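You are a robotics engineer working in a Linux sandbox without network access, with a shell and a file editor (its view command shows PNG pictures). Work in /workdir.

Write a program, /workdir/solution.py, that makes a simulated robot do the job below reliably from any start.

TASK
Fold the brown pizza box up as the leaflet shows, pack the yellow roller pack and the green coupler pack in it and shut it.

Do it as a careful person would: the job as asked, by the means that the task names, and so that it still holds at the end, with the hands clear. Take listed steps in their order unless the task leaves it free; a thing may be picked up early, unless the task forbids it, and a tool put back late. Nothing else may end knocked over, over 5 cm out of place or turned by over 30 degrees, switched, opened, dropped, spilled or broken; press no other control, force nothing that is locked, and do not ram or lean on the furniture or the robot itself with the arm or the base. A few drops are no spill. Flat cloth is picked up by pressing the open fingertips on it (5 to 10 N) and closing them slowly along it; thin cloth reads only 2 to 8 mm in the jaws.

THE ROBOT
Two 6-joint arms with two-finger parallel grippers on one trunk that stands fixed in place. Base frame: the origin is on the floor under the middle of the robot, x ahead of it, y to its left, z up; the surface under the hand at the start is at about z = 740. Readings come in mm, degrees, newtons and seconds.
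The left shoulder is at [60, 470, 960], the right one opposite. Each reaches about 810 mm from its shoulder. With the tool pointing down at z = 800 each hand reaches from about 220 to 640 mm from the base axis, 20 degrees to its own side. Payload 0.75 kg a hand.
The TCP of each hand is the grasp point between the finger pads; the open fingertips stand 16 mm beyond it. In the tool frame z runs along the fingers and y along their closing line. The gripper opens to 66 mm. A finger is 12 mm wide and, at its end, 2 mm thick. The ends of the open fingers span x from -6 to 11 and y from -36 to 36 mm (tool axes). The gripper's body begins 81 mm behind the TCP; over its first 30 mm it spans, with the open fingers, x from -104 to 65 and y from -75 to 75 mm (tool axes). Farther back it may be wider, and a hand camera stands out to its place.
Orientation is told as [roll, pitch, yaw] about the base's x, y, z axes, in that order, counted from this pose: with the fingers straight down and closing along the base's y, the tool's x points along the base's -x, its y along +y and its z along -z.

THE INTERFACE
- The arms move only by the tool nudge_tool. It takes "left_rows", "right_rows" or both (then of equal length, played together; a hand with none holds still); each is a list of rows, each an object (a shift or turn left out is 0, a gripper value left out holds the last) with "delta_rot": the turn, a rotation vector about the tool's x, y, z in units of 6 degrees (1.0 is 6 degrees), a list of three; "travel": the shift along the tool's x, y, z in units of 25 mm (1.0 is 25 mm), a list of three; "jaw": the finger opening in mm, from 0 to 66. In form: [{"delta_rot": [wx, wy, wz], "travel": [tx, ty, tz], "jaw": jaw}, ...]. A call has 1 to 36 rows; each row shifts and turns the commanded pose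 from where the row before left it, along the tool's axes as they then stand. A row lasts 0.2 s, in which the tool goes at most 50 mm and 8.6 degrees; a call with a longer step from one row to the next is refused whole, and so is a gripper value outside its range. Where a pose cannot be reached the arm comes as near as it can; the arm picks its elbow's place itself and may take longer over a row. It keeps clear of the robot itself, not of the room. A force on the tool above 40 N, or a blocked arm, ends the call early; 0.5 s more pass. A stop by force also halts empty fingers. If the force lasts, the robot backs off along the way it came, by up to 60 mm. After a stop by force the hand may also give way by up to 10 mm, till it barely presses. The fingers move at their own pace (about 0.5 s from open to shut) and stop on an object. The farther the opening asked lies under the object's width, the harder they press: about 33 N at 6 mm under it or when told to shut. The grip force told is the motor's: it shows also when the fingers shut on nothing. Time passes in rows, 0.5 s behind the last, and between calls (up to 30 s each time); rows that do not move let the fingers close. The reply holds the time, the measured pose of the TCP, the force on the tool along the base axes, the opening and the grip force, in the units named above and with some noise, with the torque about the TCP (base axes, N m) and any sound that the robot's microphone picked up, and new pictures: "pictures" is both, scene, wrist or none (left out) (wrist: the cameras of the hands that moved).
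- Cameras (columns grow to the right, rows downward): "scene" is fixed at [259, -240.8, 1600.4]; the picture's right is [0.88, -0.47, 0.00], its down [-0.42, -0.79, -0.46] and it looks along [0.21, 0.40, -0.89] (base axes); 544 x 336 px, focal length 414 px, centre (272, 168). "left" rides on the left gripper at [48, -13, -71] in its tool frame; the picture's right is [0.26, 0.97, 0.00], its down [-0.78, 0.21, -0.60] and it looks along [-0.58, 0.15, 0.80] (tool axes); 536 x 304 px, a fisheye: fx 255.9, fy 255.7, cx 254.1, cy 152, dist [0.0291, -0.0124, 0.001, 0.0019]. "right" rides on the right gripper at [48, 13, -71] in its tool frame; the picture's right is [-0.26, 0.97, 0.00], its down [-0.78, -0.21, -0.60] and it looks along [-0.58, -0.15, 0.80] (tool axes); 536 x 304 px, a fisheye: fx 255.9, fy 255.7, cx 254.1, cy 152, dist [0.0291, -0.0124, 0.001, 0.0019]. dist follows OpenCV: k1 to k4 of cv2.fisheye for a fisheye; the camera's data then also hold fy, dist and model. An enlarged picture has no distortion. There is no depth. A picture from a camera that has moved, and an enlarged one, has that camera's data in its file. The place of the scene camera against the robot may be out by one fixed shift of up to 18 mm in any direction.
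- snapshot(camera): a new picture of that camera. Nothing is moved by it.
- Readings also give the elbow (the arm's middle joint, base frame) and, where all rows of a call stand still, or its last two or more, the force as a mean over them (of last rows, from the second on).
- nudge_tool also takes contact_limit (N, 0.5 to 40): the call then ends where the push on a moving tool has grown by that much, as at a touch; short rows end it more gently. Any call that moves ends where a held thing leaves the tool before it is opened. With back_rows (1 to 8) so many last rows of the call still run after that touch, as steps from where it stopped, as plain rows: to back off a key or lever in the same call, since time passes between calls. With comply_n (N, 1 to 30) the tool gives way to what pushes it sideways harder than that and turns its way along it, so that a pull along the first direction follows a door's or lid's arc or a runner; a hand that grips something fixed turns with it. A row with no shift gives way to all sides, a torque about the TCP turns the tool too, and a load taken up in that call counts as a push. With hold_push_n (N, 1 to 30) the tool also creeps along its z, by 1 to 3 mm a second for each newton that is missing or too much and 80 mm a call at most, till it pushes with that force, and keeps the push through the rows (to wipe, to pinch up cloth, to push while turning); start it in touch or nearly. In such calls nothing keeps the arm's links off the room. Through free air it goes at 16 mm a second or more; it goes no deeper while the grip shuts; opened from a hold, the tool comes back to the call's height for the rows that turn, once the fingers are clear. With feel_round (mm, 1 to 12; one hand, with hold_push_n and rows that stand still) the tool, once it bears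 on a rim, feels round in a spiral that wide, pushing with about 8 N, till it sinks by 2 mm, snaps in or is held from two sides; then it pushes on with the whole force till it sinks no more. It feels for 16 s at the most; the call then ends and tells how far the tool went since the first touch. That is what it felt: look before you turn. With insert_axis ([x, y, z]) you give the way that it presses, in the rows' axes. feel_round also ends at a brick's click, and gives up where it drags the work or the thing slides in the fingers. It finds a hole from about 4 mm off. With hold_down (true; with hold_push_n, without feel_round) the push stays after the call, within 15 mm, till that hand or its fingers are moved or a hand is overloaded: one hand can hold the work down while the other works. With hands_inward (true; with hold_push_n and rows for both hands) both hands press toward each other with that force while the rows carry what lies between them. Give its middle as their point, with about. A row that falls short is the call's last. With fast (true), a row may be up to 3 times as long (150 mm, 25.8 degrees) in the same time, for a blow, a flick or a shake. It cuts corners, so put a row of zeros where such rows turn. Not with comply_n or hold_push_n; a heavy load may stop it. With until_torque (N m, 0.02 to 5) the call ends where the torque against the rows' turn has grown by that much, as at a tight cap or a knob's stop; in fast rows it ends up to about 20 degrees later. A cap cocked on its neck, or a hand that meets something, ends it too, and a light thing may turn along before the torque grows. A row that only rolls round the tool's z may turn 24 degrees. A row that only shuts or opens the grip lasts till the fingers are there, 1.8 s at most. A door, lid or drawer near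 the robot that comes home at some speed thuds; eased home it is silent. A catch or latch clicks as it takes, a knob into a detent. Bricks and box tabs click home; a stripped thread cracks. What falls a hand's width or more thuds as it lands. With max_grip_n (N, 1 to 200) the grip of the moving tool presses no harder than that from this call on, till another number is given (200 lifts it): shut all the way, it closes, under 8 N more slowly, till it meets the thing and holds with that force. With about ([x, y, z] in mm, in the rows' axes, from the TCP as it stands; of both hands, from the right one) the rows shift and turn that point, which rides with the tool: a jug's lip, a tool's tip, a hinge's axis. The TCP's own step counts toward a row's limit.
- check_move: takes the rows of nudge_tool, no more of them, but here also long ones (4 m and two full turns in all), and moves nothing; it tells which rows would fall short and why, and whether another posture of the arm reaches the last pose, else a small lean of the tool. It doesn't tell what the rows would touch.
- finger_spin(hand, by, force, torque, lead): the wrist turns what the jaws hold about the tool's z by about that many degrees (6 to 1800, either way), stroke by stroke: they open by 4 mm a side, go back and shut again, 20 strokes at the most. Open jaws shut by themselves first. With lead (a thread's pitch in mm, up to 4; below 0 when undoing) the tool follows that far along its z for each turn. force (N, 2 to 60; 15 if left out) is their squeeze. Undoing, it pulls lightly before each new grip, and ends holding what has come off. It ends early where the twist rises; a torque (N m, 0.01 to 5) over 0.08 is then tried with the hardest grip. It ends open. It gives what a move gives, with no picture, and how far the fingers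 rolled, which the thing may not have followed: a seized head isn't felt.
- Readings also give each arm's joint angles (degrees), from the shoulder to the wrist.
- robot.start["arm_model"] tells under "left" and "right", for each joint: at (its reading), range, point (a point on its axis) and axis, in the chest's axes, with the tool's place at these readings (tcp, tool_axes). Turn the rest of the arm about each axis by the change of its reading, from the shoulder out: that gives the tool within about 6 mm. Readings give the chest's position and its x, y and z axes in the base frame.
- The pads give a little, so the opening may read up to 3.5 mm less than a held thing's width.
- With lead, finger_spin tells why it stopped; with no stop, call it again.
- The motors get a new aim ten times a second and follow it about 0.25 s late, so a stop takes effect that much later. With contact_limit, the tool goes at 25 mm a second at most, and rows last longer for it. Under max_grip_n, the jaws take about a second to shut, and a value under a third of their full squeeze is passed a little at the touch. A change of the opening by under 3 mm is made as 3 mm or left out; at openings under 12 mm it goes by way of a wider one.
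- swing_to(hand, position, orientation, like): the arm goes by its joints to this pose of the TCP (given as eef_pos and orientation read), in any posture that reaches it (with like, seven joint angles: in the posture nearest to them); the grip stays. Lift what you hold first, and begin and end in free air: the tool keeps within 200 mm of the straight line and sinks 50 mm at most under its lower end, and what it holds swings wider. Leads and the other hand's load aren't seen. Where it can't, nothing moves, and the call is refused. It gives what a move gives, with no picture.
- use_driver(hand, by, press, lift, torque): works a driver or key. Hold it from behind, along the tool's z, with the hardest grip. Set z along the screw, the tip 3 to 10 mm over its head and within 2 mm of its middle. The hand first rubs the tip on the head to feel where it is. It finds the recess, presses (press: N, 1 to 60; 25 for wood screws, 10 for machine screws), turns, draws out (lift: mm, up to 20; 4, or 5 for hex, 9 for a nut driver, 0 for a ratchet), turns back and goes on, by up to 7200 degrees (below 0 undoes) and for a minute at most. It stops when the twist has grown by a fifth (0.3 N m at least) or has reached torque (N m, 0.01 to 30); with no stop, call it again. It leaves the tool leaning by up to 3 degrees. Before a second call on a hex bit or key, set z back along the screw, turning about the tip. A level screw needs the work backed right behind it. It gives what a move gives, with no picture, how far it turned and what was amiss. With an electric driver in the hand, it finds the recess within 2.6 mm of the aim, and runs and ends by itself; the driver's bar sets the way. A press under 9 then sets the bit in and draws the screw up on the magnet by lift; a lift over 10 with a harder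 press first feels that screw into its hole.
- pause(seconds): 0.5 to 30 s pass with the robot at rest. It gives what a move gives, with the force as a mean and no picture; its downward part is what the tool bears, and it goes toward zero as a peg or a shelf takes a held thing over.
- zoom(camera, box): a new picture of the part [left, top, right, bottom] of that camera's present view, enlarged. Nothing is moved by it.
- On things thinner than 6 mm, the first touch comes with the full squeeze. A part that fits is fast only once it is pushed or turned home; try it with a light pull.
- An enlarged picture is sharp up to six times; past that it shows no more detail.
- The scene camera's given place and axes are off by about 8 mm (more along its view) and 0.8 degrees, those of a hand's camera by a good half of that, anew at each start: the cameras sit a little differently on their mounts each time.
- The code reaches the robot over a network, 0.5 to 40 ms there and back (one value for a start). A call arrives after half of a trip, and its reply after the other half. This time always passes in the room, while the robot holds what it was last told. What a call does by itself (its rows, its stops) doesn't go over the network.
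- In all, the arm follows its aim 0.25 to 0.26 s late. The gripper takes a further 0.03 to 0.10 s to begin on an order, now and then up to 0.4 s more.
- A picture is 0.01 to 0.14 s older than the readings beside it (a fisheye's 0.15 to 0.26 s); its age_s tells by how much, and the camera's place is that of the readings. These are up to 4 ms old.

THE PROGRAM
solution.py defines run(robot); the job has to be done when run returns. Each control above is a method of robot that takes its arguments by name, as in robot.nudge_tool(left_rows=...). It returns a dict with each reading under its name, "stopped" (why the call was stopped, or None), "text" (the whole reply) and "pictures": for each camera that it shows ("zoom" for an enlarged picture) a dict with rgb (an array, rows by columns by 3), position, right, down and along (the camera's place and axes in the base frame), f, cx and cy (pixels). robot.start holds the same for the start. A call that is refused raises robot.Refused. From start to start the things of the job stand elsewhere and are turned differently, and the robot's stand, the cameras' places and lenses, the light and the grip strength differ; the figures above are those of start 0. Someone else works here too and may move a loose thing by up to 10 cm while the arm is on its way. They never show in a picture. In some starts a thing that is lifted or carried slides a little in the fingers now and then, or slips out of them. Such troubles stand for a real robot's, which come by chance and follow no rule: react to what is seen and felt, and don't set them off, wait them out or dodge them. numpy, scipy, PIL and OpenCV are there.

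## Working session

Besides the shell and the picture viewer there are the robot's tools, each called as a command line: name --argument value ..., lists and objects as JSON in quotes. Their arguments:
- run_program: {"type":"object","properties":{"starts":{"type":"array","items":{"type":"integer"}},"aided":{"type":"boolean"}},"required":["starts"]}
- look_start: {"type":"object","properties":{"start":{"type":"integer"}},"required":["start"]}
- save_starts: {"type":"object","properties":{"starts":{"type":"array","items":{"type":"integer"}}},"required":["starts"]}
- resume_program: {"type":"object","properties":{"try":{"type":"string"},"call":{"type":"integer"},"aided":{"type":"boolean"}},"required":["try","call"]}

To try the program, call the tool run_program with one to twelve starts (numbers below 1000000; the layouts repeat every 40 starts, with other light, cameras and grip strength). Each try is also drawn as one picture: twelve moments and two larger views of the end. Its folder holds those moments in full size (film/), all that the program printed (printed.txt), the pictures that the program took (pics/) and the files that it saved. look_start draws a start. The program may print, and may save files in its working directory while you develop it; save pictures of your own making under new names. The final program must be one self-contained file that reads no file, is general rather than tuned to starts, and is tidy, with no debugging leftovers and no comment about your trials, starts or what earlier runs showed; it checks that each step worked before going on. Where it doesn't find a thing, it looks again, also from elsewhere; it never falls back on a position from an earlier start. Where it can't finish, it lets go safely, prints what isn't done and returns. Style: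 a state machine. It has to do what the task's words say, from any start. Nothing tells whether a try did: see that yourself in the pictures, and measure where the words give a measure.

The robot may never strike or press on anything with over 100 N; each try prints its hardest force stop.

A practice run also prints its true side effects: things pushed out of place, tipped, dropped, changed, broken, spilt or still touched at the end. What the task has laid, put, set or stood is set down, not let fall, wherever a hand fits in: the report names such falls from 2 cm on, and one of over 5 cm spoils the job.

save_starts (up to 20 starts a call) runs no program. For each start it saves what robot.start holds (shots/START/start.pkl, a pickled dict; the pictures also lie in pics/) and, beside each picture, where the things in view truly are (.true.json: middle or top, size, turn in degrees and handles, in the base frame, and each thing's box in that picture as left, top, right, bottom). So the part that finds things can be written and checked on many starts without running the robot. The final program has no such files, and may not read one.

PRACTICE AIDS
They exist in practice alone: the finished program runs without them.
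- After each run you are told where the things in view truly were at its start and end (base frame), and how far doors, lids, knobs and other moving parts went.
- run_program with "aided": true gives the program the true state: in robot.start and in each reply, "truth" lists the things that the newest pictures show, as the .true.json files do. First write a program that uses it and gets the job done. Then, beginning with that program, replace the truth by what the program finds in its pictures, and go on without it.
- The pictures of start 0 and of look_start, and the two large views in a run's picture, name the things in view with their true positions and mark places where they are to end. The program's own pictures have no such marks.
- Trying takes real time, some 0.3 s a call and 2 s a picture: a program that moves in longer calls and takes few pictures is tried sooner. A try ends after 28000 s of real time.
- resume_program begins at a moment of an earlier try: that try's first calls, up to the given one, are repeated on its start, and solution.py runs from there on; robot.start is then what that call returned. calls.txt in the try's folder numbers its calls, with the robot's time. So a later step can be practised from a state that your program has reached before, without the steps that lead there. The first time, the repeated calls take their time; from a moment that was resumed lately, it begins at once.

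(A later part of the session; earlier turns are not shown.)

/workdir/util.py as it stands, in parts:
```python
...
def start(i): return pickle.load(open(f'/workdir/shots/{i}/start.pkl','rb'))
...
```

```bash
cd /workdir; cat stub.py; cat lab.py | head -120; cat build.py; cat final.py
```

```text
import sys; sys.path.insert(0,'/workdir')
from lab import *
def run(robot): go(robot,verbose=False,override=False)
"""development wrapper: logging, truth, checkpoints"""
import sys, os, pickle, time, traceback, glob, gzip
sys.path.insert(0,'/workdir')
import numpy as np, cv2
import build
open('/workdir/main.py','w').write(build.source()) if open('/workdir/main.py').read()!=build.source() else None
import main as M
from main import *
np.set_printoptions(precision=1,suppress=True,linewidth=220)
F=None; OPT=dict(peek=False,override=True,stop=None,verbose=True)
def log(*a):
    global F
    if F is None: F=open('log.txt','w')
    print(*[round(float(x),1) if isinstance(x,(float,np.floating)) else x for x in a],file=F,flush=True)
def short(n):
    n=n.replace('brown pizza box','').strip().replace('left','near').replace('right','far').replace(' side',' wall').replace('lid wing','wing')
    return {'':'box','front wall':'front','wall top':'top','inner wall':'inner','back wall':'back','lid flap':'flap'}.get(n,n)
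def abbr(k): return ''.join(w[0] for w in k.split()).upper()+('g' if 'wing' in k else '') if ' ' in k else k
class Spy:
    def __init__(s,robot,n=0):
        s.r=robot; s.start=robot.start; s.Refused=robot.Refused; s.n=n; s.T={}; s.fresh={}; s.time=robot.start.get('time',0); s.note(robot.start); s.t0=time.time()
    def note(s,r):
        if r.get('truth'):
            s.fresh={short(t['name']):t for t in r['truth']}; s.T.update(s.fresh)
            for k in s.fresh: s.T[k]['seen']=s.n
        s.time=r.get('time',s.time)
    def __getattr__(s,name):
        f=getattr(s.r,name)
        def g(**k):
            r=f(**k); s.n+=1; s.note(r)
            extra=[l for l in r['text'].split('\n') if l and not l.startswith(('left_','right_','chest','time','left joints','right joints','stops so far'))]
            if extra and name not in('zoom','snapshot'): log('  !',s.n,name,' | '.join(extra)[:260])
            return r
        return g
    def box(s):
        b=M.Box(); t=s.T['box']; nom={'near wall':(-91.5,0),'far wall':(91.5,0),'back':(0,81.6),'front':(0,-81.6)}
        nm=[k for k in nom if k in s.T and s.T[k]['seen']>=t['seen']-2]
        A=np.array([(0,0)]+[nom[k] for k in nm],float); B=np.array([t['centre'][:2]]+[s.T[k]['pivot'][:2] for k in nm])
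        yaw=np.angle(np.sum(((B-B.mean(0))@[1,1j])*((A-A.mean(0))@[1,1j]).conj()))/M.RAD if len(nm)>1 else t['yaw']
        b.values[:2]=B.mean(0)-M.turn(M.Z,yaw)[:2,:2]@A.mean(0); b.values[2]=yaw
        for k in M.CREASES:
            if k in s.T: b.values[b.NAMES.index(k)]=s.T[k]['now']
        return b
    def angles(s,names=None): return ' '.join(f"{abbr(k)}={s.T[k]['now']:.0f}{'?'*(s.T[k]['seen']<s.n-3)}" for k in names or M.CREASES if k in s.T and (names or abs(s.T[k]['now'])>1.5))+(f" tilt={s.T['box']['tilt']}" if s.T.get('box',{}).get('tilt') else '')
def slim(view):
    v=M.View.__new__(M.View); v.__dict__.update({k:x for k,x in view.__dict__.items() if k in('lens','told','pose','doubt')}); v.png=cv2.imencode('.png',view.rgb.astype(np.uint8))[1]; v.mask=np.packbits(view.usable>0.5); return v
def fat(v):
    rgb=cv2.imdecode(v.png,1); w=M.View(dict(rgb=rgb,position=v.told[:3,3],right=v.told[:3,0],down=v.told[:3,1],along=v.told[:3,2],**v.lens)); w.pose,w.doubt=v.pose,v.doubt
    w.usable=np.unpackbits(v.mask)[:w.warmth.size].reshape(w.warmth.shape).astype(np.float32); return w
def mark(job):
    spy=job.link.robot; job.link.robot=None; st=job.link.state; job.link.state={k:v for k,v in st.items() if k!='pictures'}; tries=job.tries; job.tries=M.Counter(); done=job.done; job.done=[]
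    pickle.dump(dict(job=job,n=spy.n,T=spy.T),gzip.open(f'mark_{spy.n}.pkl','wb',1))
    job.link.robot=spy; job.link.state=st; job.tries=tries; job.done=done
def loadmark(run,n): return pickle.load(gzip.open(glob.glob(f'/workdir/runs/{run}'+('' if run[-1]=='/' else '*/')+f'mark_{n}.pkl')[0],'rb'))
def restore(robot,run,n):
    d=loadmark(run,n); job=d['job']; spy=Spy(robot,d['n']); spy.T={**d['T'],**spy.T}; job.link.robot=spy; job.link.arms=job.arms
    if 'left_eef_pos' in robot.start: job.link.state=robot.start
    job.box=M.Box(job.box.values); job.done=getattr(job,"done",[]); job.jamming=getattr(job,"jamming",[]); job.seated=getattr(job,'seated',job.link.clicks>0); job.planner.room.snag=(lambda s: s if s is not None and len(s)==2 else None)(getattr(job.planner.room,"snag",None))
    for a in job.arms: a.holder=None
    if not hasattr(job.sight,'backdrops'):
        job.sight.backdrops={}
        for name in job.sight.lenses: job.sight.note_backdrop(name,spy.box())
    return job
def overlay(view,things,name=None):
    im=np.ascontiguousarray(view.rgb[...,::-1].astype(np.uint8)); im[view.usable<0.5,2]=90
    for thing,c in zip(things if isinstance(things,list) else [things],((255,80,0),(0,0,255))):
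        for o in thing.outlines(): cv2.polylines(im,[np.round(np.clip(view.project(o)-0.5,-2000,2000)*16).astype(np.int32)],True,c,1,cv2.LINE_AA,4)
    if name: cv2.imwrite(name+'.png',im)
    return im
def guard(f,*a):
    try: f(*a)
    except Exception: log(traceback.format_exc()); print('FAILED',traceback.format_exc()[-300:])
def describe(m):
    p=m.keys[1][0]; return f"{type(m).__name__} {','.join(map(abbr,m.creases))} tip{apply(p,tip()).round().astype(int)} z{(p[:3,2]*10).round().astype(int)} y{(p[:3,1]*10).round().astype(int)}"
class Stop(BaseException): pass
BEFORE=[None]; WATCH=[None]; HELD=[None,None]
def note(tag,job,*a):
    if tag=='plan':
        b=a[0]
        if len(b)>1: WATCH[0]=list(dict.fromkeys(tuple(b[3].creases)+tuple(t for t in b[3].touches if t in CREASES)+(('back','lid') if 'lid' in b[3].touches or 'flap' in b[3].touches else ())))
        log('plan',b[0],*([b[1],b[2].name,describe(b[3]),'crowd',b[3].crowding,'hold',describe(b[4])[5:] if b[4] else None] if len(b)>1 else [])); return
    if tag=='before': BEFORE[0]=job.box; return
    if tag=='route':
        best=max(t[0] for t in a[1])
        if best<min(a[0],8): log('  tight route',job.name,a[0],[round(t[0]) for t in a[1]])
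        return
    spy=job.link.robot; aided='box' in spy.T
    if tag=='state':
        name=a[0][1].__name__; log('==',spy.n,name,*map(abbr,a[0][2:]),'t',round(spy.time),round(time.time()-spy.t0))
        if job.planner: mark(job)
        if OPT['stop'] and OPT['stop'](job,name): raise Stop
    elif tag=='trouble': log('TROUBLE',a[0])
    elif tag=='prepared':
        log('prepared',job.box.place,'err',job.box.place-spy.box().place if aided else '',a[0],a[1]); pickle.dump((job.box.values,[slim(v) for s in a[2].values() for _,v in s]),open(f'survey{spy.n:03d}.pkl','wb'))
    elif tag=='look':
        views,outcome,creases,reach=a; n0=spy.n-3; before=BEFORE[0]; fit=''
        for k in creases if aided else ():
            if k not in spy.T or spy.T[k]['seen']<=n0:
                b=spy.box().folded({c:job.box[c] for c in creases}); job.sight.close_up('scene',b.outlines()[list(PANELS).index(k)],4)
        tb=spy.box() if aided else None
        pickle.dump(dict(views=[slim(v) for v in views],before=before.values,outcome=outcome and outcome.values,creases=creases,reach=reach,est=job.box.values,true=tb and tb.values,fresh=[k for k in spy.T if spy.T[k]['seen']>n0]),open(f'look_{spy.n:04d}.pkl','wb'))
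        est=' '.join(f"{abbr(k)}={job.box[k]:.0f}" for k in creases)
        log(' ',spy.n,'look',job.box.place,*(['err',job.box.place-tb.place] if aided else []),'fit',fit,est,*(['|',' '.join(f"{abbr(k)}={tb[k]:.0f}{'?'*(spy.T.get(k,{}).get('seen',0)<=n0)}" for k in creases)] if aided and creases else []))
        if aided and OPT['override']:
            bad=[k for k in creases if abs(job.box[k]-tb[k])>6 and spy.T.get(k,{}).get('seen',0)>n0]
            if bad or job.box.distance(tb)>12: log('OVERRIDE',bad); job.box=Box(np.r_[tb.place if job.box.distance(tb)>8 else job.box.place,job.box.folded({k:tb[k] for k in bad}).values[3:]])
    elif tag=='shift': log('shift',a[0].name,describe(a[1]),a[2][0],'->',a[2][-1])
    elif tag in('search','inspect'):
        t=spy.T.get(a[0].name); log(' ',spy.n,tag,a[0].place,round(a[1],2),*([t['centre'],t['yaw'],t['foot_top_z'][0],t['tilt']] if t else []))
        pickle.dump(dict(views=[slim(v) for v in a[2]],name=a[0].name,est=a[0].place,true=t,greys=job.sight.greys),open(f'{tag}_{spy.n:04d}.pkl','wb'))
    else:
        arm=a[0]; P=M.invert(job.box.frame())@arm.pose(); rest=list(a[1:])
        if rest and isinstance(rest[0],Move): rest[:2]=[[round(rest[0].keys[rest[1]][2][n]) for n in WATCH[0] or ()]]
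        peek=OPT['peek'] is True or OPT['peek'] and tag in OPT['peek']
        if not OPT['verbose'] and not peek and tag in('insist','play','closing') and np.linalg.norm(arm.force())<30: return
        if peek: v=job.sight.close_up('scene',np.vstack([M.apply(arm.pose(),[[0,0,0]]),M.apply(job.box.frame(),[[0,0,0]])]),40); cv2.imwrite(f'pk{spy.n:04d}.png',v.rgb[...,::-1].astype(np.uint8))
        if arm.holder:
            h=arm.holder; D=h.pose()@M.invert(HELD[0]); rest+=['held',job.box.frame()[:3,:3].T@(apply(h.pose(),tip())-apply(HELD[0],tip())),round(np.arctan2(D[1,0],D[0,0])/RAD,1)]
            if peek and aided: tb=spy.box(); rest+=['true',job.box.frame()[:2,:2].T@(tb.place-HELD[1].place)[:2],round(tb.place[2]-HELD[1].place[2],1)]
        if OPT.get('joints'):
import glob
def source(skip=()):
    return ''.join(open(f).read() for f in sorted(glob.glob('/workdir/src/[a-y]_*.py')))
if __name__=='__main__':
    open('/workdir/main.py','w').write(source())
"""write the self-contained solution"""
import build,re,ast,sys
s=build.source()
s=s.replace('def note(*words):\n    pass\n\n\n','')
s=''.join(l for l in s.splitlines(True) if not re.match(r'\s*note\(',l))
assert not re.search(r'\bnote\(',s)
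tree=ast.parse(s)
names=[n.id for n in ast.walk(tree) if isinstance(n,ast.Name)]+[n.attr for n in ast.walk(tree) if isinstance(n,ast.Attribute)]
loads=[n.id for n in ast.walk(tree) if isinstance(n,ast.Name) and isinstance(n.ctx,ast.Load)]+[n.attr for n in ast.walk(tree) if isinstance(n,ast.Attribute) and isinstance(n.ctx,ast.Load)]
print('unused defs',[n.name for n in ast.walk(tree) if isinstance(n,(ast.FunctionDef,ast.ClassDef)) and n.name not in loads and not n.name.startswith('__')])
print('never read',sorted(set(names)-set(loads)-{'_'}))
for f in ast.walk(tree):
    if isinstance(f,ast.FunctionDef):
        st={n.id for n in ast.walk(f) if isinstance(n,ast.Name) and isinstance(n.ctx,ast.Store)}|{a.arg for a in f.args.args}; ld={n.id for n in ast.walk(f) if isinstance(n,ast.Name) and isinstance(n.ctx,ast.Load)}
        if st-ld-{'_','self','cls'}: print('unused in',f.name,st-ld-{'_','self','cls'})
print('lines',s.count('\n'),'longest',max(map(len,s.splitlines())),'over 125:',sum(len(l)>125 for l in s.splitlines()))
open('/workdir/'+(sys.argv[1] if sys.argv[1:] else 'solution.py'),'w').write(s)
```

```bash
cd /workdir; grep -n "def find_pack" -A50 src/d_see.py; sed -n 1,96p src/d_see.py; sed -n 120,160p lab.py
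```

```text
266:def find_pack(views, name, middle, reach):
267-    """A pack's place in some views that have it picked out, and the score for it."""
268-    packs = [Pack(name, (*middle, yaw, TABLE + 6)) for yaw in range(-90, 90, 10)]
269-    number, moved, score = find_shape(views, [pack.outlines() for pack in packs], middle, TABLE + 20, reach, 2.0, 70, 0.0)
270-    return Pack(name, packs[number].place + (*moved, 0, 0)), score


# ---------------------------------------------------------------- pictures

def sample(image, pixels):
    """Bilinear samples of an image; zero outside it."""
    grid = (pixels.reshape(-1, pixels.shape[-2], 2) - 0.5).astype(np.float32)
    return cv2.remap(image, grid, None, cv2.INTER_LINEAR).reshape(pixels.shape[:-1] + image.shape[2:])


def steepest_fall(image, pixels, normals, reach, usable=None):
    """For each pixel, where along its normal the image falls most steeply, and by how much."""
    offsets = np.arange(-reach - 1, reach + 1.01, 0.5)
    line = pixels[:, None] + offsets[None, :, None] * normals[:, None]
    along = normals[:, None, ::-1] * [1, -1]
    profile = sum(sample(image, line + k * along) for k in (-1, 0, 1)) / 3
    fall = profile[:, :-2] - profile[:, 2:]
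    if usable is not None:
        good = sample(usable, line) > 0.99
        fall = fall * (good[:, :-2] & good[:, 2:] & good[:, [len(offsets) // 2]])
    best = np.clip(fall.argmax(axis=1), 1, fall.shape[1] - 2)
    a, b, c = (fall[np.arange(len(best)), best + k] for k in (-1, 0, 1))
    peak = offsets[best + 1] + 0.5 * np.clip(0.5 * (a - c) / np.minimum(a - 2 * b + c, -1e-6), -1, 1)
    return pixels + peak[:, None] * normals, np.where((a > 0) & (c > 0), b, 0)


class View:
    """A picture, the pose of its camera (right, down, along) and how far that pose is trusted."""

    def __init__(self, picture, blind=None, doubt=(1.0, 0.2)):
        self.rgb = picture["rgb"].astype(np.float32)
        self.lens = {key: picture[key] for key in ("f", "fy", "cx", "cy", "dist") if key in picture}
        self.told = shift(*picture["position"])
        self.told[:3, :3] = Rotation.from_matrix(np.c_[picture["right"], picture["down"], picture["along"]]).as_matrix()
        self.pose = self.told
        self.doubt = np.repeat(doubt, 3)
        self.brightness = cv2.GaussianBlur(self.rgb.max(axis=2), (0, 0), 0.7)
        self.warmth = cv2.GaussianBlur(self.rgb[..., 0] - self.rgb[..., 2], (0, 0), 0.7)
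        self.usable = np.ones_like(self.warmth) if blind is None else 1 - blind.astype(np.float32)
        self.evidence = self.rim_usable = self.contrast = self.grey = None

    def project(self, points, pose=None):
        x, y, z = np.moveaxis(apply(invert(self.pose if pose is None else pose), points), -1, 0)
        lens = self.lens
        if "dist" in lens:
            radius = np.hypot(x, y) + 1e-9
            angle = np.minimum(np.arctan2(radius, z), 1.5)
            scale = angle * (1 + sum(k * angle ** (2 * n + 2) for n, k in enumerate(lens["dist"]))) / radius
        else:
            scale = 1 / np.maximum(z, 1.0)
        return np.stack([lens["cx"] + lens["f"] * scale * x, lens["cy"] + lens.get("fy", lens["f"]) * scale * y], -1)

    def rays(self, stride):
        """The directions in which the middles of square patches of an undistorted picture look."""
        v, u = (np.indices(np.array(self.warmth.shape) // stride) + 0.5) * stride
        lens = self.lens
        return unit(np.dstack([u - lens["cx"], v - lens["cy"], np.full(u.shape, lens["f"])]) @ self.pose[:3, :3].T)

    def normals(self, points, along, outward, pose=None):
        """The pixels of points on an edge, and the edge's outward normals there."""
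        pixels = self.project(points, pose)
        normals = unit(self.project(points + 0.1 * along, pose) - pixels)[:, ::-1] * [1, -1]
        sense = np.sum(normals * (self.project(points + 0.1 * outward, pose) - pixels), axis=1, keepdims=True)
        return pixels, normals * np.sign(sense)

    def draw(self, outlines, pose=None):
        mask = np.zeros(self.warmth.shape, np.uint8)
        corners = np.round(np.clip(self.project(np.vstack(outlines), pose) - 0.5, -2000, 2000) * 16).astype(np.int32)
        for polygon in np.split(corners, np.cumsum([len(outline) for outline in outlines])[:-1]):
            cv2.fillPoly(mask, [polygon], 1, shift=4)
        return mask

    def classify(self, card=None):
        """Rate each pixel from 1 (brown card) to -1 (table); dark grey things, as the arms, rate 0."""
        colour = self.warmth / (self.brightness + 8)
        lit = (self.usable > 0) & (self.brightness > 0.35 * np.percentile(self.brightness, 90))
        near = np.ones_like(lit) if card is None else cv2.dilate(card, np.ones((61, 61), np.uint8)) > 0
        if (lit & near).sum() < 2000:
            near = np.ones_like(lit)
        values = colour[lit & near]
        low, high = np.percentile(values, [8, 92])
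        for _ in range(4):
            split = (low + high) / 2
            low, high = np.median(values[values <= split]), np.median(values[values >= split])
        high = max(high, low + 0.2)
        rating = np.clip((colour - (low + high) / 2) / (0.3 * (high - low)), -1, 1)
        table = np.percentile(self.brightness[lit & near & (rating < 0)], 70)
        trust = np.clip((self.brightness / table - np.where(rating > 0, 0.12, 0.55)) / 0.15, 0, 1)
        coloured = self.rgb[..., 1] > 1.15 * self.rgb[..., 0] + 25
        self.evidence = (rating * trust * self.usable * ~coloured).astype(np.float32)
        dark = ((rating < 0) & (self.brightness < 0.4 * table)).astype(np.uint8)
        robot = cv2.dilate(cv2.morphologyEx(dark, cv2.MORPH_OPEN, np.ones((5, 5), np.uint8)), np.ones((7, 7), np.uint8))
        self.rim_usable = self.usable * (1 - robot)
        self.contrast = (high - low) * table
        self.grey = np.median(self.rgb[lit & near & (rating < -0.5)], axis=0)

        if OPT.get('joints'):
            q=arm.inverse(arm.reading()); r2=lambda v: str(np.round(v,2).tolist())
            rest+=['\n          F',arm.force()@job.box.frame()[:3,:3],'cmd-read+sag',r2(arm.inverse(arm.command)-q+sag(q)),'fric',r2(friction(q)),'drag',arm.drag,'aim-j',r2(arm.aim-arm.joints()),'trim',r2(arm.trim),'load',arm.load[:3]@job.box.frame()[:3,:3]]
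            OPT['joints']-=1
            if not OPT['joints']: log('    ',spy.n,tag,*rest); os._exit(0) if 0 else None
        if tag=='pressed':
            HELD[:]=arm.pose(),spy.box() if aided else None; q=arm.inverse(arm.reading()); L=arm.leverage(q)
            rest+=['F',arm.force(),'K',-np.linalg.solve(L,(arm.inverse(arm.command)-q)*STIFFNESS)[:3],'sag',-np.linalg.solve(L,sag(q)*STIFFNESS)[:3]]
        log('    ',spy.n,tag,arm.name[0],'e',np.round((P-M.invert(job.box.frame())@arm.goal())[:3,3]).astype(int),'g',round(arm.gap(),1),'F',round(np.linalg.norm(arm.force())),*rest,*(['|',spy.angles(WATCH[0])] if peek and aided else []))
M.note=note; M.Arm.force=lambda s: np.array(s.link.state[s.name+'_contact_force'])
REC=[]; _send=M.Link.send
def send(s,targets,**o):
    before={a:a.inverse(a.reading()) for a in targets[0]}
    _send(s,targets,**o)
    for a in targets[0]: REC.append((s.robot.n,a.side,a.inverse(a.command),a.inverse(a.reading()),before[a],a.drag.copy(),a.load.copy(),a.aim.copy(),a.trim.copy(),np.r_[a.force(),np.array(s.state[a.name+'_moment'])*1000],len(targets),a.jaw))
M.Link.send=send
def go(robot,run=None,n=None,**opt):
    OPT.update(opt)
    def body():
        job=restore(robot,run,n) if run else Job(Spy(robot))
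        try: job.run()
        except Stop: log('stopped')
        pickle.dump(REC,open('rec.pkl','wb'))
        log('END',job.link.robot.n,job.link.robot.angles(),'t',round(job.link.robot.time),round(time.time()-job.link.robot.t0))
    guard(body)
def which(robot,cands):
    for run,n in cands:
        t=float([l for l in open(f'/workdir/runs/{run}/calls.txt') if l.startswith(f'{n} ')][0].split()[1])
        if abs(t-robot.start['time'])<6: return run+'/',n
    raise KeyError(robot.start['time'])
def START():
    import re
    return int(re.search(r'start(\d+)',os.getcwd())[1])
JOB=[None]; _init=M.Job.run
def _run(s): JOB[0]=s; _init(s)
M.Job.run=_run
def trace(side,names,pics=True,when=lambda arm: True):
    """log after each call of one arm"""
    inner=M.Link.send
    def send(s,targets,**o):
        inner(s,targets,**o); job=JOB[0]
```

```bash
cd /workdir; sed -n 1,224p src/i_hands.py
```

```text
# ---------------------------------------------------------------- doing

class Hands:
    """The two hands at work on the box, and what is known of the box."""

    def __init__(self, robot):
        self.link = Link(robot)
        self.arms = self.link.arms
        self.sight = Sight(self.link, self.arms)
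        self.planner = self.box = None
        self.done = []      # the moves made so far; another one is preferred where a step has to be repeated

    # ------------------------------------------------------------ looking

    def look(self, outcomes=(), creases=(), reach=110):
        """Bring the box's place up to date, and some creases, which are either as they were or as in an outcome."""
        guesses = [*outcomes, self.box]
        points = np.vstack([outline for box in guesses for outline in box.outlines()])
        cameras = ["scene"] + [arm.name for arm in self.arms if arm.resting()]
        views = [self.sight.close_up(name, points, 10) for name in cameras]
        if reach:
            guesses += [find_box(views, box, reach, 20)[0] for box in guesses]
        creeping = dict.fromkeys(("back", "lid"), 2.0) if self.box.slope() > 15 else {}
        seen = track(guesses, {"x": 3.0, "y": 3.0, "yaw": 1.5, **creeping, **dict.fromkeys(creases, 9.0)}, views)
        note("before", self)
        self.box = seen if len(views) == 3 or creases else self.box.placed(*seen.place)
        note("look", self, views, outcomes[0] if outcomes else None, creases, reach)

    # ------------------------------------------------------------ coming and going

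    def way(self, move):
        return [(self.box.frame() @ pose, gap) for pose, gap, _ in move.keys]

    def toward(self, direction):
        """A direction of the box frame in the base frame."""
        return np.asarray(direction, float) @ self.box.frame()[:3, :3].T

    def travel(self, arm, pose, gap=OPEN):
        arm.travel(self.planner.route(arm, self.box, pose, gap), gap)

    def hover(self, arm, move):
        """Take a hand to a move's first key; tells whether the box is still where it was."""
        before = self.box
        self.travel(arm, *self.way(move)[0])
        self.look()
        if self.box.distance(before) < 12:
            self.box = before
            return True
        self.park(arm)
        self.look()
        return False

    def come(self, arm, move):
        """Take a hand to a move's second key."""
        self.travel(arm, *self.way(move)[0])
        self.play(arm, move, 1, 1, mm=14)
        arm.settle(2.0)

    def park(self, arm):
        if not arm.resting():
            self.travel(arm, arm.rest)
        arm.anchor(arm.command if arm.known else arm.rest)

    def withdraw(self, arm):
        """Let go of whatever a hand holds or presses on, draw it back along its fingers and park it."""
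        if arm.resting():
            return None if arm.known else self.park(arm)
        if arm.jaw < 1 and arm.gap() > 35:
            with suppress(Failure):
                arm.move(shift(z=TABLE + 6 - apply(arm.goal(), tip())[2]) @ arm.goal(), mm=5, contact_limit=10)
        with suppress(Failure):
            arm.move(arm.goal(), max_grip_n=200)
        with suppress(Failure):
            if arm.jaw < 30:
                arm.grip(max(34, arm.gap() + 9))
        with suppress(Failure):
            start = shift(z=10) @ arm.goal()
            backs = [start @ shift(z=-back) for back in (0, 20, 40, 60)]
            arm.move([pose for pose in backs if np.isfinite(arm.inverse(pose)).all()], mm=15)
        self.park(arm)

    def nudge(self, arm, by):
        """Stop pushing, and move a hand by a step of the box frame."""
        arm.move(arm.goal())
        arm.move(shift(*self.toward(by)) @ arm.goal())

    def play(self, arm, move, first, last, push=(0, 0, 0), **options):
        """Go through a move's keys from one to another, with one push or one for each key of the move."""
        way, push = self.way(move), np.broadcast_to(push, (len(move.keys), 3))
        numbers = np.linspace(first, last, abs(last - first) + 1).round().astype(int)
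        arm.move([way[k] for k in numbers], push=push[numbers], **options)
        note("play", self, arm, move, last)

    def insist(self, arm, move, most, at, stride=4, dwell=5, waits=0, **options):
        """Go through a move's keys and dwell at the last, pushing as much more as it takes to keep up with them.

        Where the fingertip falls far behind on the way, the keys wait for it, so many times at the most.
        """
        def push(key):
            return self.toward(move.forces[key] + more * move.onward[key])

        def adapt(key):
            onward = self.toward(move.onward[key])
            return np.clip(more + 0.7 * (arm.lag(at) @ onward) / (onward @ arm.softness(at) @ onward), -3, most)

        way, more = self.way(move), 0.0
        last, ends = len(way) - 1, np.array([apply(pose, tip(at)) for pose, _ in way])
        for start in [*range(2, last + 1, stride)] + [last] * dwell:
            part = range(start, min(last + 1, start + stride))
            arm.move([way[k] for k in part], push=[push(k) for k in part], at=at, rest=2 * (start == last), **options)
            note("insist", self, arm, move, part[-1], more)
            while waits and part[-1] < last and arm.lag(at) @ self.toward(move.onward[start]) > 10:
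                reached = 2 + np.linalg.norm(ends[2:] - apply(arm.pose(), tip(at)), axis=1).argmin()
                more, waits = adapt(reached), waits - 1
                arm.drag = np.tanh((arm.aim - arm.joints()) / 0.3)
                arm.move([arm.goal()] * 2, push=push(reached), at=at, rest=1)
                note("wait", self, arm, move, reached, more)
            more = adapt(part[-1])

    # ------------------------------------------------------------ holding and moving the box

    def press(self, arm, prop, push):
        """Put a hovering hand's fingertips down and press; returns the shift to where they meet the card."""
        level = arm.touch_down(self.way(prop)[1][0], 8)
        arm.bear_down(push, self.toward(prop.bias))
        note("pressed", self, arm, level[2, 3])
        return level

    def clasp(self, arm, move):
        """Shut the jaws on the panel that they stand astride."""
        arm.move((self.way(move)[2][0], 34.0), mm=6, rest=1)
        arm.grip(0, rows=6)
        note("gripped", self, arm)
        if not 0.8 < arm.gap() < 8:
            raise Failure(f"the jaws missed the {move.touches[0]}")

    def relocate(self, place):
        """Take the box toward a place: by a side wall if one stands, else by sliding it under the fingertips."""
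        arm, move, places = self.planner.shifting(self.box, place)
        note("shift", self, arm, move, places)
        if not self.hover(arm, move):
            return
        way = [frame @ move.keys[-1][0] for frame in frames_of([self.box.place, *places[1:]])]
        if isinstance(move, Prop):
            level, run = self.press(arm, move, 15), (way[-1] - way[0])[:3, 3]
            arm.move(list(level @ way), mm=8, degrees=2.5, push=15 * (0.5 * run / max(10, np.linalg.norm(run)) - Z), rest=1)
        else:
            self.play(arm, move, 1, 1, mm=14)
            arm.settle(2.0)
            self.clasp(arm, move)
            arm.move([shift(z=2) @ pose for pose in way] + way[-1:], mm=10, degrees=3, rest=1)
            arm.settle(2.0)
        note("shifted", self, arm)
        self.box = self.box.placed(*places[-1])
        self.withdraw(arm)
        self.look()

    def arrange(self, works, holds, arms=None):
        """Get the box to where one of some moves can be done, with the holder over it: the arm, move and hold."""
        for patience in range(0, 64, 8):
            place, arm, work, hold = self.planner.plan(self.box, works, holds, patience, arms)
            if place is not None:
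                self.relocate(place)
            elif hold is None or self.hover(self.planner.other(arm), hold):
                return arm, work, hold
        raise Failure("the box does not get to where the hands reach it")

    def step(self, works, holds, act, creases=()):
        """Do one of some moves while the other hand holds the box, and look at what came of it."""
        for work in works:
            work.cost += 8 * sum(map(work.resembles, self.done))
        arm, work, hold = self.arrange(works, holds)
        holder = self.planner.other(arm)
        self.done.append(work)
        try:
            self.press(holder, hold, hold.push)
            self.look(reach=0)
            arm.holder = holder
            act(arm, work, *hold.later)
        finally:
            arm.holder = None
            self.withdraw(arm)
            self.withdraw(holder)
            outcomes = work.outcomes(self.box) if work.creases else []
            changed = [name for name in CREASES if outcomes and outcomes[0][name] != self.box[name]]
            self.look(outcomes, list(dict.fromkeys((*work.creases, *creases, *changed))))

    def pluck(self, arm, move, hold):
        """Pinch up the cloth, hold the blank, pull as hard as it takes to part them, and lay the cloth down again."""
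        self.travel(arm, *self.way(move)[0])
        self.press(arm, move, 8)
        arm.move([(arm.goal(), gap) for gap in np.linspace(move.GAP, 0, 14)], push=-6 * Z)
        arm.grip(0, rows=4)
        arm.move(self.way(move)[2])
        self.press(self.planner.other(arm), hold, 17)
        self.insist(arm, move, 14, 0.0, stride=1, dwell=3, waits=6, mm=5)
        arm.move([self.way(move)[-7], self.box.frame() @ move.laying])

    # ------------------------------------------------------------ folding

    def catch(self, arm, move):
        """Put the fingertip on the table, push it against the edge and rock it in under."""
        at, inward = move.flip * OPEN / 2, self.toward(-move.outward)
        self.travel(arm, *self.way(move)[0])
        level = arm.touch_down(self.way(move)[1][0], 6, at)
        note("down", self, arm, level[2, 3])
        rocking = list(level @ self.box.frame() @ move.rocking)
        arm.move(rocking[0], mm=2, push=9 * inward - 5 * Z, at=at, rest=1)
        arm.move(rocking[1:3], degrees=2.5, push=11 * inward - 4 * Z, at=at)
        note("rock", self, arm)
        given = np.clip(-arm.lag(at) @ inward, -2, 7) * inward
        self.box = self.box.placed(*self.box.place + given)
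        arm.move(shift(*given) @ rocking[3], degrees=2.5, push=11 * inward - 3 * Z, at=at)
        arm.move(shift(*given) @ rocking[4], mm=1.5, push=9 * inward, at=at)
        note("up", self, arm)

    def lift(self, arm, move):
        """Raise a panel from below, hold it beyond its place, and follow it back as it springs."""
        (self.catch if move.lying else self.come)(arm, move)
        self.insist(arm, move, 12, move.flip * OPEN / 2, waits=4, mm=6)
        rest = sum(move.outcome(self.box)[name] for name in move.creases) - 5
        angles = [sum(box[name] for name in move.creases) for _, _, box in move.keys]
```

```bash
cd /workdir; cat > solution.py <<'E'
def run(robot):
    print(robot.start["text"])
E
```

```text
(no output)
```

resume_program --try "095_start64" --call 808

```text
start 64: the program ran to its end; ended at 1475 s after 0 calls; force stops 0; side effects: spares board is still touched; spares rollers is still touched; picture: runs/096_start64/film.png
truly, at the start (base frame, mm): brown pizza box middle [392.0, 154.0, 741.0], turned 5.0 degrees; yellow roller pack middle [388.0, -183.0, 757.0], turned -115.0 degrees; brown pizza box inside top [392.0, 155.0, 743.0], turned 5.0 degrees; green coupler pack middle [488.0, -230.0, 757.0], turned -115.0 degrees; brown pizza box left side middle [274.0, 143.0, 741.0], turned to 0.0 degrees (shut 90.0, open 0.0); brown pizza box left front ear middle [284.0, 36.0, 741.0], turned to -0.0 degrees (shut 90.0, open 0.0); small plywood board middle [438.0, -207.0, 744.0], turned -115.0 degrees; brown pizza box front wall middle [402.0, 46.0, 741.0], turned to -0.0 degrees (shut 90.0, open 0.0); brown pizza box left back ear middle [264.0, 250.0, 741.0], turned to 0.0 degrees (shut 90.0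, open 0.0); brown pizza box inner wall middle [407.0, -13.0, 741.0], turned to -0.0 degrees (shut 90.0, open 0.0); brown pizza box wall top middle [405.0, 16.0, 741.0], turned to -0.0 degrees (shut 90.0, open 0.0); brown pizza box back wall middle [382.0, 261.0, 741.0], turned to -0.0 degrees (shut 90.0, open 0.0); brown pizza box right side middle [510.0, 165.0, 741.0], turned to 0.0 degrees (shut 90.0, open 0.0); brown pizza box right front ear middle [519.0, 58.0, 741.0], turned to -0.0 degrees (shut 90.0, open 0.0); brown pizza box left lid wing middle [265.0, 357.0, 741.0], turned to 0.0 degrees (shut 90.0, open 0.0); brown pizza box lid middle [372.0, 364.0, 741.0], turned to 0.0 degrees (shut 90.0, open 0.0)
truly, at the end (base frame, mm): brown pizza box middle [328.0, 36.0, 741.0], turned 0.0 degrees; yellow roller pack middle [386.0, -186.0, 757.0], turned -115.0 degrees; brown pizza box inside top [328.0, 38.0, 743.0], turned 0.0 degrees; green coupler pack middle [487.0, -231.0, 757.0], turned -114.0 degrees; small plywood board middle [437.0, -209.0, 744.0], turned -114.0 degrees; brown pizza box right front ear middle [389.0, -43.0, 768.0], turned to 89.6 degrees (shut 90.0, open 0.0); brown pizza box front wall middle [327.0, -46.0, 768.0], turned to 89.5 degrees (shut 90.0, open 0.0); brown pizza box wall top middle [327.0, -43.0, 795.0], turned to 89.5 degrees (shut 90.0, open 0.0); brown pizza box inner wall middle [327.0, -39.0, 768.0], turned to 89.7 degrees (shut 90.0, open 0.0); brown pizza box lid flap middle [330.0, 258.0, 902.0], turned to 64.6 degrees (shut 90.0, open 0.0); brown pizza box left front ear middle [265.0, -42.0, 768.0], turned to 89.6 degrees (shut 90.0, open 0.0); brown pizza box right side middle [419.0, 35.0, 768.0], turned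 to 89.9 degrees (shut 90.0, open 0.0); brown pizza box right lid wing middle [416.0, 201.0, 842.0], turned to 91.4 degrees (shut 90.0, open 0.0); brown pizza box lid middle [329.0, 215.0, 826.0], turned to 15.4 degrees (shut 90.0, open 0.0); cross coupler middle [545.0, -385.0, 753.0], turned -45.0 degrees; brown pizza box left lid wing middle [243.0, 203.0, 842.0], turned to 92.7 degrees (shut 90.0, open 0.0)
truly, parts that move: brown pizza box left side turns from 90 (shut) to 0 (open) degrees: 0 at the start, 0 to 149.1 on the way, 89.2 at the end; brown pizza box left front ear turns from 90 (shut) to 0 (open) degrees: -0 at the start, -36.9 to 148 on the way, 89.6 at the end; brown pizza box front wall turns from 90 (shut) to 0 (open) degrees: -0 at the start, -0 to 90.6 on the way, 89.5 at the end; brown pizza box left back ear turns from 90 (shut) to 0 (open) degrees: 0 at the start, -36.9 to 160.3 on the way, 92.3 at the end; brown pizza box inner wall turns from 90 (shut) to 0 (open) degrees: -0 at the start, -0.1 to 109.8 on the way, 89.7 at the end; brown pizza box wall top turns from 90 (shut) to 0 (open) degrees: -0 at the start, -0 to 97.2 on the way, 89.5 at the end; brown pizza box back wall turns from 90 (shut) to 0 (open) degrees: -0 at the start, -0.8 to 90.5 on the way, 31.9 at the end; brown pizza box right side turns from 90 (shut) to 0 (open) degrees: 0 at the start, 0 to 159.3 on the way, 89.9 at the end
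time: 1475.0
left_eef_pos: [364.0, 236.9, 1066.2]
left_orientation: [-16.9, 49.0, 92.6]
left_contact_force: [0.9, -0.7, 0.0]
left_mean force: [1.31, -0.27, -0.27]
left_moment: [0.01, -0.02, 0.01]
left_finger_gap: 65.9
left_grasp_force: 0.1
left_joint angles: [20.9, -17.7, 0.0, 121.7, 48.9, 46.4, 95.8]
left_elbow: [28.0, 482.0, 1263.9]
right_eef_pos: [384.6, -184.0, 764.5]
right_orientation: [1.1, 0.3, -118.6]
right_contact_force: [0.4, 1.9, 7.1]
right_mean force: [0.11, 0.45, 6.47]
right_moment: [-0.08, 0.18, -0.05]
right_finger_gap: 45.1
right_grasp_force: 8.6
right_joint angles: [41.8, 34.0, 0.0, 100.8, -1.3, 44.5, 161.3]
right_elbow: [221.8, -325.1, 1175.0]
right joints allow a turn about the tool's z of: [10.0, -330.0]
chest position: [-0.0, -0.1, 960.2]
chest axes: [[1.0, 0.0, 0.0001], [0.0, 1.0, 0.0], [-0.0001, 0.0, 1.0]]
```

resume_program --try "095_start64" --call 811

```text
start 64: the program ran to its end; ended at 1478 s after 0 calls; force stops 0; side effects: spares rollers is still touched; picture: runs/097_start64/film.png
truly, at the start (base frame, mm): brown pizza box middle [392.0, 154.0, 741.0], turned 5.0 degrees; yellow roller pack middle [388.0, -183.0, 757.0], turned -115.0 degrees; brown pizza box inside top [392.0, 155.0, 743.0], turned 5.0 degrees; green coupler pack middle [488.0, -230.0, 757.0], turned -115.0 degrees; brown pizza box left side middle [274.0, 143.0, 741.0], turned to 0.0 degrees (shut 90.0, open 0.0); brown pizza box left front ear middle [284.0, 36.0, 741.0], turned to -0.0 degrees (shut 90.0, open 0.0); small plywood board middle [438.0, -207.0, 744.0], turned -115.0 degrees; brown pizza box front wall middle [402.0, 46.0, 741.0], turned to -0.0 degrees (shut 90.0, open 0.0); brown pizza box left back ear middle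 [264.0, 250.0, 741.0], turned to 0.0 degrees (shut 90.0, open 0.0); brown pizza box inner wall middle [407.0, -13.0, 741.0], turned to -0.0 degrees (shut 90.0, open 0.0); brown pizza box wall top middle [405.0, 16.0, 741.0], turned to -0.0 degrees (shut 90.0, open 0.0); brown pizza box back wall middle [382.0, 261.0, 741.0], turned to -0.0 degrees (shut 90.0, open 0.0); brown pizza box right side middle [510.0, 165.0, 741.0], turned to 0.0 degrees (shut 90.0, open 0.0); brown pizza box right front ear middle [519.0, 58.0, 741.0], turned to -0.0 degrees (shut 90.0, open 0.0); brown pizza box left lid wing middle [265.0, 357.0, 741.0], turned to 0.0 degrees (shut 90.0, open 0.0); brown pizza box lid middle [372.0, 364.0, 741.0], turned to 0.0 degrees (shut 90.0, open 0.0)
truly, at the end (base frame, mm): brown pizza box middle [328.0, 36.0, 741.0], turned 0.0 degrees; yellow roller pack middle [380.0, -168.0, 788.0], turned -126.0 degrees; brown pizza box inside top [328.0, 38.0, 743.0], turned 0.0 degrees; green coupler pack middle [487.0, -231.0, 757.0], turned -114.0 degrees; small plywood board middle [437.0, -209.0, 744.0], turned -114.0 degrees; brown pizza box front wall middle [327.0, -46.0, 768.0], turned to 89.5 degrees (shut 90.0, open 0.0); brown pizza box wall top middle [327.0, -43.0, 795.0], turned to 89.5 degrees (shut 90.0, open 0.0); brown pizza box inner wall middle [327.0, -39.0, 768.0], turned to 89.7 degrees (shut 90.0, open 0.0); brown pizza box lid flap middle [330.0, 258.0, 902.0], turned to 64.6 degrees (shut 90.0, open 0.0); brown pizza box right side middle [419.0, 35.0, 768.0], turned to 89.9 degrees (shut 90.0, open 0.0); brown pizza box right lid wing middle [416.0, 201.0, 842.0], turned to 91.4 degrees (shut 90.0, open 0.0); brown pizza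 box lid middle [329.0, 215.0, 826.0], turned to 15.4 degrees (shut 90.0, open 0.0); brown pizza box left side middle [236.0, 37.0, 768.0], turned to 89.2 degrees (shut 90.0, open 0.0); brown pizza box left lid wing middle [243.0, 203.0, 842.0], turned to 92.7 degrees (shut 90.0, open 0.0); cross coupler middle [545.0, -385.0, 753.0], turned -45.0 degrees; brown pizza box right back ear middle [391.0, 114.0, 768.0], turned to 88.6 degrees (shut 90.0, open 0.0)
truly, parts that move: brown pizza box left side turns from 90 (shut) to 0 (open) degrees: 0 at the start, 0 to 89.2 on the way, 89.2 at the end; brown pizza box left front ear turns from 90 (shut) to 0 (open) degrees: -0 at the start, -0 to -0 on the way, -0 at the end; brown pizza box front wall turns from 90 (shut) to 0 (open) degrees: -0 at the start, -0 to 89.5 on the way, 89.5 at the end; brown pizza box left back ear turns from 90 (shut) to 0 (open) degrees: 0 at the start, 0 to 0 on the way, 0 at the end; brown pizza box inner wall turns from 90 (shut) to 0 (open) degrees: -0 at the start, -0 to 89.7 on the way, 89.7 at the end; brown pizza box wall top turns from 90 (shut) to 0 (open) degrees: -0 at the start, -0 to 89.5 on the way, 89.5 at the end; brown pizza box back wall turns from 90 (shut) to 0 (open) degrees: -0 at the start, -0 to -0 on the way, -0 at the end; brown pizza box right side turns from 90 (shut) to 0 (open) degrees: 0 at the start, 0 to 89.9 on the way, 89.9 at the end
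time: 1477.6
left_eef_pos: [364.0, 236.9, 1066.3]
left_orientation: [-16.9, 49.0, 92.6]
left_contact_force: [0.8, -0.7, 0.1]
left_moment: [0.03, 0.04, -0.02]
left_finger_gap: 65.9
left_grasp_force: 0.0
left_joint angles: [20.9, -17.8, 0.0, 121.7, 48.9, 46.4, 95.8]
left_elbow: [27.9, 482.2, 1263.9]
right_eef_pos: [378.3, -166.5, 795.1]
right_orientation: [0.8, 0.6, -130.6]
right_contact_force: [-6.7, -6.8, 1.7]
right_moment: [0.16, -0.2, 0.06]
right_finger_gap: 45.0
right_grasp_force: 8.6
right_joint angles: [44.0, 31.1, 0.0, 98.4, -0.9, 49.7, 175.1]
right_elbow: [207.9, -327.2, 1186.1]
right hand out of reach, approached as far as the arm can: row 7 (row 7: joint 6 at its end (1 is at the shoulder); short by 4.0 mm and 2.0 degrees)
right joints allow a turn about the tool's z of: [0.0, -350.0]
chest position: [0.1, -0.1, 960.2]
chest axes: [[1.0, 0.0, 0.0], [0.0, 1.0, 0.0], [0.0, 0.0, 1.0]]
```

```bash
cd /workdir; cp sol_095.py solution.py; grep -H "out of reach" runs/0[789]*/log.txt | cut -c1-250 | tail -40; echo; grep -h "  ! " runs/09*/log.txt | sed -E 's/[0-9.]+/N/g' | cut -c1-170 | sort | uniq -c | sort -rn | head -30
```

```text
runs/073_start0/log.txt:  ! 408 nudge_tool right hand out of reach, approached as far as the arm can: row 11 (row 11: the arm would meet the robot's body; short by 3.0 mm and 2.0 degrees)
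runs/073_start0/log.txt:  ! 409 nudge_tool right hand out of reach, approached as far as the arm can: row 1 (row 1: the arm would meet the robot's body; short by 9.0 mm and 3.0 degrees)
runs/073_start0/log.txt:  ! 471 nudge_tool right hand out of reach, approached as far as the arm can: row 11 (row 11: the arm would meet the robot's body; short by 3.0 mm and 2.0 degrees)
runs/073_start0/log.txt:  ! 472 nudge_tool right hand out of reach, approached as far as the arm can: row 1 (row 1: the arm would meet the robot's body; short by 11.0 mm and 4.0 degrees)
runs/073_start2/log.txt:  ! 926 nudge_tool left hand out of reach, approached as far as the arm can: row 5 (row 5: joint 5 at its end (1 is at the shoulder); short by 5.0 mm and 0.0 degrees)
runs/093_start26/log.txt:  ! 313 nudge_tool left hand out of reach, approached as far as the arm can: row 1 (row 1: the arm can't take that pose from this posture; short by 0.0 mm and 4.0 degrees)

     24   ! N nudge_tool stopped in row N (right hand): the held thing left the tool; the commanded pose is now the measured one
     20   ! N nudge_tool heard: click, click
      2   ! N nudge_tool stopped in row N (left hand): the held thing left the tool; the commanded pose is now the measured one
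      1   ! N nudge_tool stopped in row N (right hand): the force on the tool passed its limit at N N (the readings are from after the stop); the commanded pose is now the measur
      1   ! N nudge_tool stopped in row N (left hand): the force on the tool passed its limit at N N (the readings are from after the stop); the commanded pose is now the measure
      1   ! N nudge_tool left hand out of reach, approached as far as the arm can: row N (row N: the arm can't take that pose from this posture; short by N mm and N degrees)
```

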